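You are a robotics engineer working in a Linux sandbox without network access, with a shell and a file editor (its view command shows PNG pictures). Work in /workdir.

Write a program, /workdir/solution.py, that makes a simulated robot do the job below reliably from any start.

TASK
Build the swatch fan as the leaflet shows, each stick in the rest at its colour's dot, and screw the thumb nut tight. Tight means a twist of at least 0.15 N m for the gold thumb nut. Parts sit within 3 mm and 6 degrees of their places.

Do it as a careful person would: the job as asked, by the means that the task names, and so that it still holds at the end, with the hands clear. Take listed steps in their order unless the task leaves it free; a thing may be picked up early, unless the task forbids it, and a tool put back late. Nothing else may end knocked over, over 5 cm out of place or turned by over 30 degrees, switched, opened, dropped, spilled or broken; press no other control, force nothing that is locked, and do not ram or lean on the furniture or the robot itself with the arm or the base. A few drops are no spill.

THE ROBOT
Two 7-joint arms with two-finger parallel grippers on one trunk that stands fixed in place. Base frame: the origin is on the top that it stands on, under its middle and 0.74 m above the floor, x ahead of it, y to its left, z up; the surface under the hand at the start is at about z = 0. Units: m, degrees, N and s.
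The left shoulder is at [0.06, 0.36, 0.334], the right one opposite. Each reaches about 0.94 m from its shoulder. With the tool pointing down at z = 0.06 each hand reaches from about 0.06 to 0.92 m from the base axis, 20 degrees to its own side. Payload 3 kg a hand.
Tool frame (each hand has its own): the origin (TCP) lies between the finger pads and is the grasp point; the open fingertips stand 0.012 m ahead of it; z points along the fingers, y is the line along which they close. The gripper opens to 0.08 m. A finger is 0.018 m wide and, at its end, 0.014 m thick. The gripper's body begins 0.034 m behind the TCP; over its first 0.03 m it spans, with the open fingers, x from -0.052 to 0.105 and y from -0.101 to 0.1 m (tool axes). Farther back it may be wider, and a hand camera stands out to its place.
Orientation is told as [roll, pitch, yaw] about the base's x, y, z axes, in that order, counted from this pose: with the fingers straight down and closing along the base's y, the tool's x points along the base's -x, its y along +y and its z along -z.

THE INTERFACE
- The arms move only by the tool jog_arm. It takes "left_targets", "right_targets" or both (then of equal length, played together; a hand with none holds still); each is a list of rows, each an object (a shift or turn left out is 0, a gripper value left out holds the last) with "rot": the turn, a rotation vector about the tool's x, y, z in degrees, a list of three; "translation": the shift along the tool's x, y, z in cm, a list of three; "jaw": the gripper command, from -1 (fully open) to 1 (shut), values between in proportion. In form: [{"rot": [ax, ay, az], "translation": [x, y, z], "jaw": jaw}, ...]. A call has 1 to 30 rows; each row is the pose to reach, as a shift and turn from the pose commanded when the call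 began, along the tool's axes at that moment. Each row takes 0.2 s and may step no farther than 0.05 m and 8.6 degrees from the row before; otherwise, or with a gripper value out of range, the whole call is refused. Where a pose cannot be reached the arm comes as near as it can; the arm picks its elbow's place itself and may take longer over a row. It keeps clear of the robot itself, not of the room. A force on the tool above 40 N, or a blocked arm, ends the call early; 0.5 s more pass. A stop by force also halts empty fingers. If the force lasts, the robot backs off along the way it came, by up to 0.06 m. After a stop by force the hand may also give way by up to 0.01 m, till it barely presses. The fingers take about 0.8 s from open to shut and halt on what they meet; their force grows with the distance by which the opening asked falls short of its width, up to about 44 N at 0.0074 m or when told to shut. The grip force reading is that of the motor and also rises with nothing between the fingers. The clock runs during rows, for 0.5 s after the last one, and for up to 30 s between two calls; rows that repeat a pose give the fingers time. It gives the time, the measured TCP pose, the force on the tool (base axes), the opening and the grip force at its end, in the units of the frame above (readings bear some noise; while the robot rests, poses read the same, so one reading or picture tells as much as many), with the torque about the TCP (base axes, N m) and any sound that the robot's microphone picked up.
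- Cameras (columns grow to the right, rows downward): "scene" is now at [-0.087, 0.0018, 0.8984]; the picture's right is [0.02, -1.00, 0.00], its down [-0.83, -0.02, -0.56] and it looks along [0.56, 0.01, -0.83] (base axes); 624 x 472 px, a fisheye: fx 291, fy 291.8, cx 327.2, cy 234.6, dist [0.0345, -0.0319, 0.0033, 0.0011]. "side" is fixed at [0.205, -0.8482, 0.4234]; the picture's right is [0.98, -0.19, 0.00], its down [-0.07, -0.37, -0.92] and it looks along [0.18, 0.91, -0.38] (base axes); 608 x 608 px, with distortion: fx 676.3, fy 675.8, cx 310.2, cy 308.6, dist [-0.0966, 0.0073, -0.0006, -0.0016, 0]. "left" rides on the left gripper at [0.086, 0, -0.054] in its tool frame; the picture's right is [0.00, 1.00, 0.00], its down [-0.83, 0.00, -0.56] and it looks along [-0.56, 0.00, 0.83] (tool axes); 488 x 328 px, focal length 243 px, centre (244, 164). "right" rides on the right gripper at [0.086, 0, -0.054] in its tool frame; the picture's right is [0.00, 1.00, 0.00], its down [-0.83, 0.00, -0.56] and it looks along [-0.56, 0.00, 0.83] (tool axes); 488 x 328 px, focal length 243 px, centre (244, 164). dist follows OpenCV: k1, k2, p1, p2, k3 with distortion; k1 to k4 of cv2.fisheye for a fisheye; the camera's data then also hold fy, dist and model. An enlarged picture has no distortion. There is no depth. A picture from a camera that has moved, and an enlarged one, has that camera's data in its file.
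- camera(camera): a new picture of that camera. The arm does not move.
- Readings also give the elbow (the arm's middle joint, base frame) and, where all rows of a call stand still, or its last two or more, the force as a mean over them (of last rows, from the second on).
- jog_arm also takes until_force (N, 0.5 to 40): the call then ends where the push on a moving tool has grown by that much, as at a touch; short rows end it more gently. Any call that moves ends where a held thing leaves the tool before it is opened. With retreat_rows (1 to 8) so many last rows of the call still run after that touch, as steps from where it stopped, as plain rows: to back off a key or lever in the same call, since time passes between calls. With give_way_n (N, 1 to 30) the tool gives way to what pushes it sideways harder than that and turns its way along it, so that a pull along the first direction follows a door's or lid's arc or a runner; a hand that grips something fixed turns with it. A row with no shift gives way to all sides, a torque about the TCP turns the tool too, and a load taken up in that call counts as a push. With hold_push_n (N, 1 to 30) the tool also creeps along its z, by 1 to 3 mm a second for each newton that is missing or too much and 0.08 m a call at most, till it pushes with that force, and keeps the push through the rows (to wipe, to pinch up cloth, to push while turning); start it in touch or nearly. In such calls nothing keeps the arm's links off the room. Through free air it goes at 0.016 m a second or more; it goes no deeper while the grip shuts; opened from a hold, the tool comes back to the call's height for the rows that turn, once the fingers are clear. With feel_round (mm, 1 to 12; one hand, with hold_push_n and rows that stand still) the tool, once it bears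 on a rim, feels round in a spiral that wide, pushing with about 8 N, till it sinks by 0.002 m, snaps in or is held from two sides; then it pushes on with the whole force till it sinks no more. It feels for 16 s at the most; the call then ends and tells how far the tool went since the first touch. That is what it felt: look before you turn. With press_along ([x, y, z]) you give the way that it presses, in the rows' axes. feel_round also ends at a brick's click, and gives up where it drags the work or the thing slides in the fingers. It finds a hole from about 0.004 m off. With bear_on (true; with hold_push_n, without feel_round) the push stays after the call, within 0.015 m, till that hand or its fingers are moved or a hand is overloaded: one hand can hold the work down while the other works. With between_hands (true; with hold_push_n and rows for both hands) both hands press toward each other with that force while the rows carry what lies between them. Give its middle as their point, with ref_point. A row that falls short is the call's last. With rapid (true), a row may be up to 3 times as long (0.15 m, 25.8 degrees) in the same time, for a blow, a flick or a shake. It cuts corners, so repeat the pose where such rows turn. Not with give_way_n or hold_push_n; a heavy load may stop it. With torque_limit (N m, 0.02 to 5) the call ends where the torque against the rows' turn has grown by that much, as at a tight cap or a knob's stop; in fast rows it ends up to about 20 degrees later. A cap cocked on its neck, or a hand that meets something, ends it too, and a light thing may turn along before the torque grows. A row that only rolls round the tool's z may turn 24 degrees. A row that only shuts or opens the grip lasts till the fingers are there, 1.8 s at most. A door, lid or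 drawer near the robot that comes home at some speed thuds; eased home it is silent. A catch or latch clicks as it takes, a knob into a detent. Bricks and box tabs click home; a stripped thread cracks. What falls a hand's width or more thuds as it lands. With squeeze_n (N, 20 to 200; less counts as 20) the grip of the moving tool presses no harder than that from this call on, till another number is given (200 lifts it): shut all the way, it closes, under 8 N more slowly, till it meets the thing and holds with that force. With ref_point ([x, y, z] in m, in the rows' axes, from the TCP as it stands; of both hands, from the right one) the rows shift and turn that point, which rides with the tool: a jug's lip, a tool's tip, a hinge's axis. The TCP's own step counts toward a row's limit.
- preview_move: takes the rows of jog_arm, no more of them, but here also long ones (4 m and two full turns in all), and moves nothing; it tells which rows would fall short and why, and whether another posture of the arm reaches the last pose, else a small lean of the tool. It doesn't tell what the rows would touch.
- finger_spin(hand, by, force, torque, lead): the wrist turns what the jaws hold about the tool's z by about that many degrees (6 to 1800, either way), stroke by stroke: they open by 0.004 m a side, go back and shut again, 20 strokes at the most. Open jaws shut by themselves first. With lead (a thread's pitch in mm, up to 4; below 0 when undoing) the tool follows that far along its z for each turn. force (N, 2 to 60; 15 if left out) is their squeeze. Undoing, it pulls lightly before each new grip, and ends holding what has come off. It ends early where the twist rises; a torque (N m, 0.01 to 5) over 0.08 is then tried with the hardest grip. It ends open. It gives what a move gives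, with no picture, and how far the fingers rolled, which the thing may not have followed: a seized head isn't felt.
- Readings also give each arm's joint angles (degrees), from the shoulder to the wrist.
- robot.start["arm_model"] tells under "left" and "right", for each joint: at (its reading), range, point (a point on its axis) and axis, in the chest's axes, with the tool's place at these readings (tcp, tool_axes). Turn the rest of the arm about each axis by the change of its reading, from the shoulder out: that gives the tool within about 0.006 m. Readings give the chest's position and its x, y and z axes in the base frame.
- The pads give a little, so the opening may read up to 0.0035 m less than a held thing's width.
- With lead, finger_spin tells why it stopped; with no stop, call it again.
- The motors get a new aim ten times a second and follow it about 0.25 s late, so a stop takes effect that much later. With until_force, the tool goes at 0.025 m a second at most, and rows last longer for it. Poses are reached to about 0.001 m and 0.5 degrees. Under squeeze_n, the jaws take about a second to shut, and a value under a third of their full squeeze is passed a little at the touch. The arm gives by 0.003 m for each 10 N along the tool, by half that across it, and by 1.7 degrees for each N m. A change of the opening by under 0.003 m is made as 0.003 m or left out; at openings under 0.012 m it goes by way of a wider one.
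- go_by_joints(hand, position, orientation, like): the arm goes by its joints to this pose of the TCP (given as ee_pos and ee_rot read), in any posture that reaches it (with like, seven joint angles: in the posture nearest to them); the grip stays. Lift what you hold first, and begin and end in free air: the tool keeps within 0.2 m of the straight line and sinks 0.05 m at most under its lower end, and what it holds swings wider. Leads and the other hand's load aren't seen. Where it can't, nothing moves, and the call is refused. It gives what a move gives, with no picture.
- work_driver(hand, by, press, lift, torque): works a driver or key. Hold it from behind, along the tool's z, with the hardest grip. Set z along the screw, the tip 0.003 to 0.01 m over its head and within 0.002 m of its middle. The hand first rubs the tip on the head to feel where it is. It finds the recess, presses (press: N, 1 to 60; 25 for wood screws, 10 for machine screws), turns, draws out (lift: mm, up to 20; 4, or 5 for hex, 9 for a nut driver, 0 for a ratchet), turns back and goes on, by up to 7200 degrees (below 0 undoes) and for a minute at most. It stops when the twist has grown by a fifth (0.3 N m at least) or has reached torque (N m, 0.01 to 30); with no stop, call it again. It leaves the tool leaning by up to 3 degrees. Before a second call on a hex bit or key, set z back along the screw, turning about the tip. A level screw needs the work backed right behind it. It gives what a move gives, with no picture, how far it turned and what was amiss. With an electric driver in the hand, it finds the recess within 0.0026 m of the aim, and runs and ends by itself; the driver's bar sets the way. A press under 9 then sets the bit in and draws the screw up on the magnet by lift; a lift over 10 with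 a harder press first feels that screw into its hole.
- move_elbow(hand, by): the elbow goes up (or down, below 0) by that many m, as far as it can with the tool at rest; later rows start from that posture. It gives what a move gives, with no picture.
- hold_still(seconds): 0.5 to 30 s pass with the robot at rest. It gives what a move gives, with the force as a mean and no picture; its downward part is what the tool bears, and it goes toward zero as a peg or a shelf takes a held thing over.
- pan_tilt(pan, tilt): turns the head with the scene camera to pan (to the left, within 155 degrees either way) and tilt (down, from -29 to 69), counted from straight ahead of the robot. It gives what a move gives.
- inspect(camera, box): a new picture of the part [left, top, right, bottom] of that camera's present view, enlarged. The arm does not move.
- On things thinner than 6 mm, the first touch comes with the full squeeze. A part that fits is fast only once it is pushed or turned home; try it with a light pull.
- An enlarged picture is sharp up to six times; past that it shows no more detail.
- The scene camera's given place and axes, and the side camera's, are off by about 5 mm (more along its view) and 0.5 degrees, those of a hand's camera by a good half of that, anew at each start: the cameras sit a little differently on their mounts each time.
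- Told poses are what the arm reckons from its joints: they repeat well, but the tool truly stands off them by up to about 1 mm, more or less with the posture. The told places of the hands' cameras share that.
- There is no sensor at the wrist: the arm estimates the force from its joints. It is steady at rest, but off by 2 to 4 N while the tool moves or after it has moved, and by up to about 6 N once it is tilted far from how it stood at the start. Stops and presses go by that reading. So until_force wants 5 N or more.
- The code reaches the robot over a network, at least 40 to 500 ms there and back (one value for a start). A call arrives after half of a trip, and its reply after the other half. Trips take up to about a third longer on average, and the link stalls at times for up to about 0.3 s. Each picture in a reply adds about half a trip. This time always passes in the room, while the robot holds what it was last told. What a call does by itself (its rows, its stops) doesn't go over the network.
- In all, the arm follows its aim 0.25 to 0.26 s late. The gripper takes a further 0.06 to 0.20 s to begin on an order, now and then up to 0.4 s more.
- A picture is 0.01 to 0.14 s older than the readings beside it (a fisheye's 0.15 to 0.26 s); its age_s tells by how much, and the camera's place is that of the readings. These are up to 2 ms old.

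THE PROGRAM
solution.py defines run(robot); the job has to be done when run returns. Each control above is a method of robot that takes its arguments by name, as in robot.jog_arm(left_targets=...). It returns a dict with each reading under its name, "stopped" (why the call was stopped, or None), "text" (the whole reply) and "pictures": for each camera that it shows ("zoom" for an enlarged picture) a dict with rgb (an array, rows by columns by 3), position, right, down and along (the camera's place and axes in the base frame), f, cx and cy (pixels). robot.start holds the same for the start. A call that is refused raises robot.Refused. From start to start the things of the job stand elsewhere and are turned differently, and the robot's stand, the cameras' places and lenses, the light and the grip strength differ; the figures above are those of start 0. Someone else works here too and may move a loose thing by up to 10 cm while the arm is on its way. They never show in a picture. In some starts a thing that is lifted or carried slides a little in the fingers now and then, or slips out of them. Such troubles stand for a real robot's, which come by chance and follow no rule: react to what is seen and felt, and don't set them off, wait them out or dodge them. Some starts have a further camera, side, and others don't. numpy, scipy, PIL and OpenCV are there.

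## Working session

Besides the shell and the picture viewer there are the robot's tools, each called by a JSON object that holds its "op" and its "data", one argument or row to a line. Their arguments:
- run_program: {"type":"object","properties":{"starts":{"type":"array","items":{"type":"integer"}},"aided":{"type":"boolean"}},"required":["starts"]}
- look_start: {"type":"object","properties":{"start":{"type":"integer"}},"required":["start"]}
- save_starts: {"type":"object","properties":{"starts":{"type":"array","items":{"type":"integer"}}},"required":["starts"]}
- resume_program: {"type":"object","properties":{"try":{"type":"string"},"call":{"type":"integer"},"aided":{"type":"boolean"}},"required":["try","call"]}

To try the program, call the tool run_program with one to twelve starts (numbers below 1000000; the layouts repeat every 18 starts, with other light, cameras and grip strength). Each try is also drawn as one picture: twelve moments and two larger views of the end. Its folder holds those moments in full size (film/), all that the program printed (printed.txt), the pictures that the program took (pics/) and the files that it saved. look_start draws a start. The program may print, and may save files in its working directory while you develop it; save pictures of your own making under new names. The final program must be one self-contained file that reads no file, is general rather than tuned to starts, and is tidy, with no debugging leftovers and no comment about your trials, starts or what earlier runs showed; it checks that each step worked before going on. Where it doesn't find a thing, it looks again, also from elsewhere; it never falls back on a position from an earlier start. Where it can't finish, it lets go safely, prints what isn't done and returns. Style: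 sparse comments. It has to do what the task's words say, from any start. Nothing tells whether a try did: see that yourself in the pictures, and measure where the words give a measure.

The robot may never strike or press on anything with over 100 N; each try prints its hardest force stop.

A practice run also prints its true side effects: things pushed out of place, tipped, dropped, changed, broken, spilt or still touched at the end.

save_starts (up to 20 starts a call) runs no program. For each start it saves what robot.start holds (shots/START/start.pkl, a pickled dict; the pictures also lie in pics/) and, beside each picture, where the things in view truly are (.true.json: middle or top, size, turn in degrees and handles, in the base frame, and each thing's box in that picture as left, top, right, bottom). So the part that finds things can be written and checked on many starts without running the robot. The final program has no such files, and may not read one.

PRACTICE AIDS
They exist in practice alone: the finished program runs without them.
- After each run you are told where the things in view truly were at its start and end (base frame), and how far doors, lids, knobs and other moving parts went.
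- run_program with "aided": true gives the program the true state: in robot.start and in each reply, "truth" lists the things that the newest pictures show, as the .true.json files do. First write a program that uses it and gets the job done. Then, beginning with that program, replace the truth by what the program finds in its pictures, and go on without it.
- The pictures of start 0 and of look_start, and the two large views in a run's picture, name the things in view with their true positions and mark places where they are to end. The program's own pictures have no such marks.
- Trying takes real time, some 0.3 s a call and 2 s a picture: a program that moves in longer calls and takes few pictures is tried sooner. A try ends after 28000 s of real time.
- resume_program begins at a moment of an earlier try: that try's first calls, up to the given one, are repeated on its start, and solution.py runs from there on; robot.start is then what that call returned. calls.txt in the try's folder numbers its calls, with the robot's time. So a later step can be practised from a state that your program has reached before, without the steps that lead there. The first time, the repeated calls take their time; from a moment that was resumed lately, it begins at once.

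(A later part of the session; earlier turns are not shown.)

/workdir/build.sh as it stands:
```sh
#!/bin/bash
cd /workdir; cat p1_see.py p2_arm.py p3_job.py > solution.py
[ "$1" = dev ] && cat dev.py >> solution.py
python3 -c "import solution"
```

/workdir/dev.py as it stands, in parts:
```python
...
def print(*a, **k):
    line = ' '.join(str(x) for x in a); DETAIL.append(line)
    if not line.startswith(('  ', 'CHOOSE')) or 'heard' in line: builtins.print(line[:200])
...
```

```bash
cd /workdir && for p in 200:53 205:295 206:159 209:292 209:327; do s=${p%:*}; n=${p#*:}; echo "== $s"; sed -n "$((n-16)),$((n+4))p" runs/056_start$s/calls.txt | awk '{printf "%s:%s ",$1,$4}'; echo; done; python3 - <<'E'
import glob,cv2,numpy as np,os
ims=[]
for s,n in ((200,53),(205,295),(206,159),(209,292),(209,327),(208,0)):
    fs=sorted(glob.glob(f'/workdir/runs/056_start{s}/pics/*.png'))
    if n:
        c=[f for f in fs if 'zoom' in f and int(os.path.basename(f).split('_')[0])>=n]
        # calls are numbered without refusals in calls.txt; take the fourth head zoom after the search began
        f=c[3]
    else: f=[f for f in fs if 'zoom' not in f and 'scene' not in f][-1]
    a=cv2.resize(cv2.imread(f),(640,400)); cv2.putText(a,f'{s} {os.path.basename(f)}',(5,25),0,.8,(0,255,255),2); ims.append(a)
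cv2.imwrite('/workdir/a.png',np.vstack([np.hstack(ims[:3]),np.hstack(ims[3:])]))
E
```

```text
== 200
37:go_by_joints 38:go_by_joints 39:go_by_joints 40:go_by_joints 41:go_by_joints 42:go_by_joints 43:camera 44:go_by_joints 45:camera 46:go_by_joints 47:camera 48:go_by_joints 49:camera 50:go_by_joints 51:go_by_joints 52:go_by_joints 53:pan_tilt 54:inspect 55:inspect 56:inspect 57:inspect 
== 205
279:jog_arm 280:jog_arm 281:jog_arm 282:jog_arm 283:go_by_joints 284:go_by_joints 285:camera 286:jog_arm 287:inspect 288:jog_arm 289:inspect 290:jog_arm 291:go_by_joints 292:go_by_joints 293:go_by_joints 294:go_by_joints 295:pan_tilt 296:inspect 297:inspect 298:inspect 299:inspect 
== 206
143:go_by_joints 144:camera 145:jog_arm 146:camera 147:jog_arm 148:camera 149:jog_arm 150:jog_arm 151:jog_arm 152:jog_arm 153:jog_arm 154:go_by_joints 155:go_by_joints 156:go_by_joints 157:go_by_joints 158:go_by_joints 159:pan_tilt 160:inspect 161:inspect 162:inspect 163:inspect 
== 209
276:jog_arm 277:jog_arm 278:jog_arm 279:jog_arm 280:go_by_joints 281:go_by_joints 282:camera 283:jog_arm 284:inspect 285:jog_arm 286:inspect 287:jog_arm 288:go_by_joints 289:go_by_joints 290:go_by_joints 291:go_by_joints 292:pan_tilt 293:inspect 294:inspect 295:inspect 296:inspect 
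== 209
311:go_by_joints 312:go_by_joints 313:go_by_joints 314:go_by_joints 315:go_by_joints 316:go_by_joints 317:go_by_joints 318:camera 319:jog_arm 320:inspect 321:jog_arm 322:inspect 323:jog_arm 324:go_by_joints 325:go_by_joints 326:go_by_joints 327:pan_tilt 328:inspect 329:inspect 330:inspect 331:inspect 
```

View /workdir/a.png

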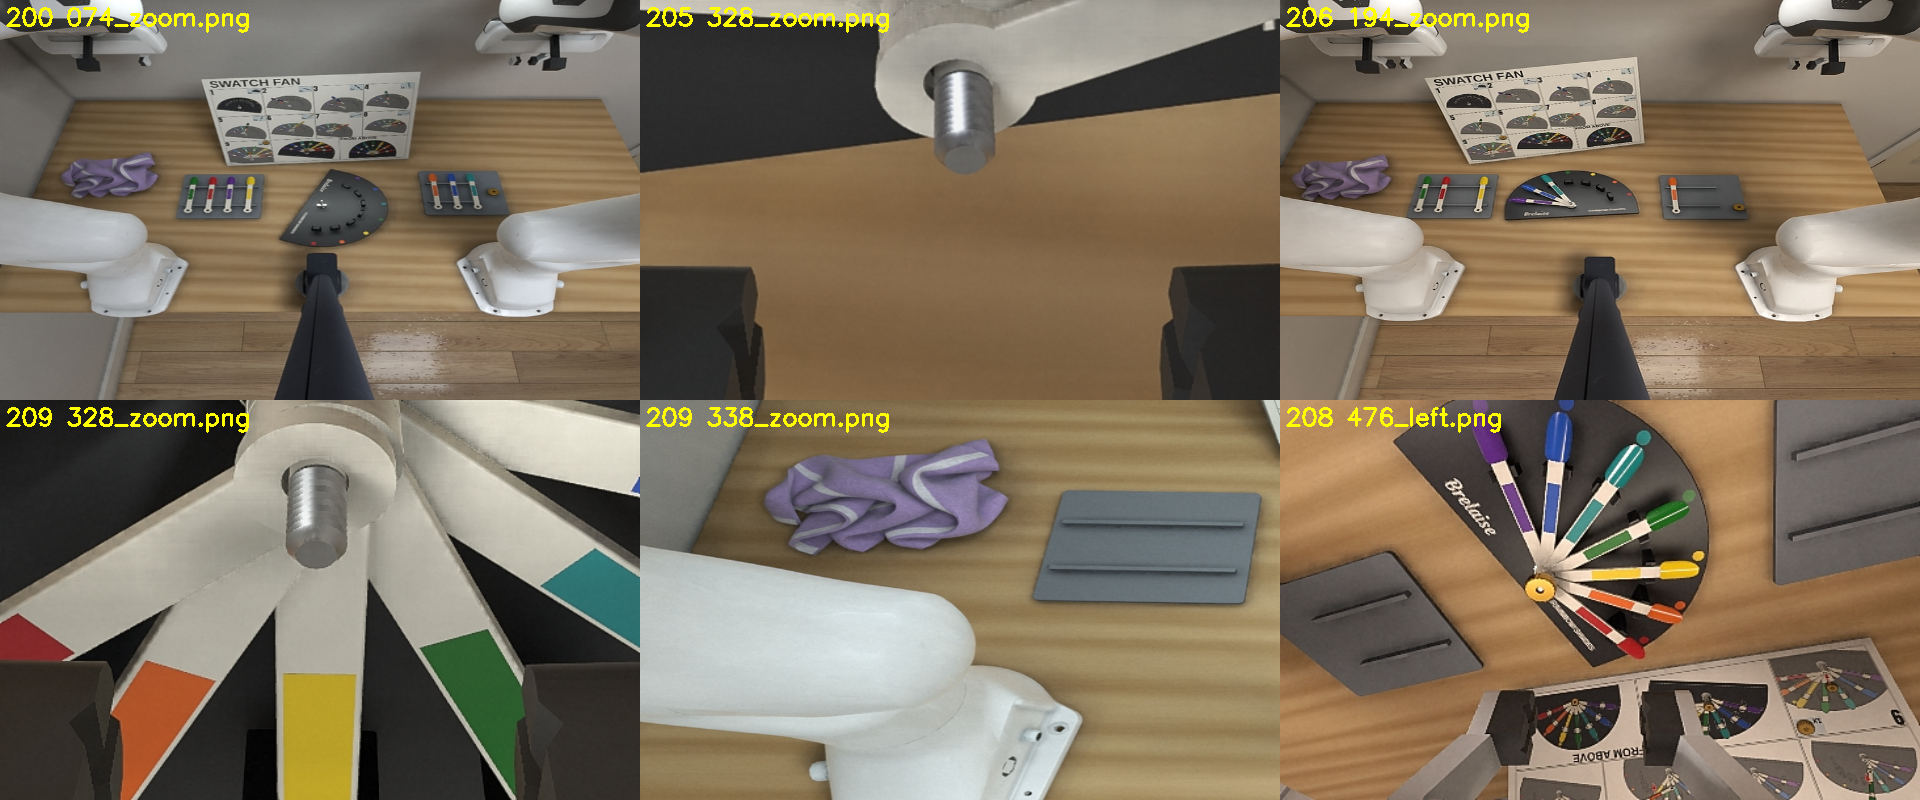

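```bash
cd /workdir && awk 'NR>=262 && NR<=335 {printf "%s:%s(%.1f) ",$1,substr($4,1,4),$2-p} {p=$2}' runs/056_start208/calls.txt; echo; sed -n 285,301p runs/055_start157/calls.txt | awk '{printf "%s:%s(%.1f) ",$1,substr($4,1,4),$2-p; p=$2}'
```

```text
262:came(0.3) 263:jog_(2.5) 264:came(0.4) 265:jog_(2.0) 266:jog_(2.8) 267:jog_(1.2) 268:came(0.3) 269:jog_(2.2) 270:jog_(5.1) 271:go_b(1.8) 272:go_b(1.7) 273:came(0.3) 274:insp(0.6) 275:jog_(3.9) 276:insp(0.3) 277:jog_(3.8) 278:insp(0.3) 279:jog_(2.0) 280:jog_(2.5) 281:jog_(2.6) 282:go_b(1.5) 283:jog_(3.3) 284:jog_(4.2) 285:jog_(1.8) 286:jog_(3.3) 287:go_b(1.6) 288:go_b(1.6) 289:came(0.4) 290:jog_(2.0) 291:go_b(3.4) 292:go_b(3.4) 293:came(0.3) 294:jog_(3.4) 295:insp(0.5) 296:jog_(6.1) 297:insp(0.3) 298:jog_(5.1) 299:jog_(1.5) 300:go_b(1.9) 301:go_b(1.9) 302:go_b(2.5) 303:go_b(2.5) 304:go_b(1.7) 305:go_b(2.6) 306:go_b(2.7) 307:came(0.3) 308:insp(0.6) 309:jog_(4.8) 310:insp(0.3) 311:jog_(3.9) 312:insp(0.3) 313:jog_(2.2) 314:jog_(2.4) 315:insp(0.8) 316:jog_(2.4) 317:go_b(2.8) 318:go_b(2.7) 319:came(0.3) 320:jog_(3.6) 321:insp(0.3) 322:insp(0.5) 323:jog_(2.0) 324:jog_(2.4) 325:insp(0.4) 326:jog_(4.1) 327:insp(0.4) 328:jog_(2.0) 329:jog_(2.4) 330:jog_(1.7) 331:go_b(1.6) 332:came(0.3) 333:jog_(3.4) 334:insp(0.3) 335:jog_(6.2) 
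285:jog_(503.1) 286:insp(0.8) 287:jog_(2.5) 288:go_b(2.0) 289:go_b(2.0) 290:go_b(2.0) 291:came(0.4) 292:jog_(3.7) 293:insp(0.5) 294:insp(0.7) 295:jog_(2.1) 296:jog_(2.4) 297:insp(0.5) 298:jog_(4.4) 299:insp(0.4) 300:jog_(2.2) 301:jog_(2.5) 
```

```bash
cd /workdir; cat > solution.py <<'E'
def run(robot):
    print(robot.start['t'], robot.start['stopped'])
    print(robot.start['left_ee_pos'], robot.start['right_ee_pos'], robot.start['left_force'], robot.start['right_force'])
E
```

```text
(no output)
```

{"op": "resume_program", "data": {
  "try": "056_start208",
  "call": 326
}}

```text
start 208: the program ran to its end; ended at 583 s after 0 calls; force stops 1, the hardest at 40 N; side effects: fan nut is still touched; picture: runs/057_start208/film.png
truly, at the start (base frame, m): swatch stand middle [0.229, 0.016, 0.028], turned 9.0 degrees; purple display stick middle [0.253, 0.231, 0.019], turned -93.0 degrees; blue display stick middle [0.26, -0.236, 0.019], turned -92.0 degrees; teal display stick middle [0.258, -0.278, 0.019], turned -92.0 degrees; green display stick middle [0.258, 0.314, 0.019], turned -93.0 degrees; yellow display stick middle [0.251, 0.189, 0.019], turned -93.0 degrees; orange display stick middle [0.261, -0.194, 0.019], turned -92.0 degrees; red display stick middle [0.255, 0.272, 0.019], turned -93.0 degrees; gold thumb nut middle [0.23, -0.321, 0.015], turned 44.0 degrees; swatch fan leaflet middle [0.518, 0.033, 0.133], turned -96.0 degrees; parts board middle [0.26, -0.257, 0.009], turned -92.0 degrees
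truly, at the end (base frame, m): swatch stand middle [0.228, 0.016, 0.028], turned 10.0 degrees; purple display stick middle [0.177, -0.031, 0.026], turned 85.0 degrees; blue display stick middle [0.185, -0.007, 0.029], turned 60.0 degrees; teal display stick middle [0.202, 0.013, 0.032], turned 35.0 degrees; green display stick middle [0.226, 0.023, 0.035], turned 10.0 degrees; yellow display stick middle [0.252, 0.021, 0.038], turned -16.0 degrees; orange display stick middle [0.275, 0.01, 0.041], turned -40.0 degrees; red display stick middle [0.291, -0.011, 0.044], turned -65.0 degrees; gold thumb nut middle [0.237, -0.036, 0.058], turned -161.0 degrees; parts board middle [0.26, -0.257, 0.009], turned -92.0 degrees; swatch fan leaflet middle [0.518, 0.033, 0.133], turned -96.0 degrees; parts board middle [0.255, 0.251, 0.009], turned -93.0 degrees
582.7 stopped in row 16 (left hand): the force on the tool passed its limit at 40 N (the readings are from after the stop); the commanded pose is now the measured one
[0.237, -0.036, 0.0655] [0.5697, -0.3593, 0.33] [1.2, -1.2, 1.2] [-1.7, -1.2, 0.4]
```

```bash
cd /workdir && ./build.sh && cmp solution.py solution_v56.bak && cmp solution.py runs/056_start208/solution.py && echo restored
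```

```text
restored
```

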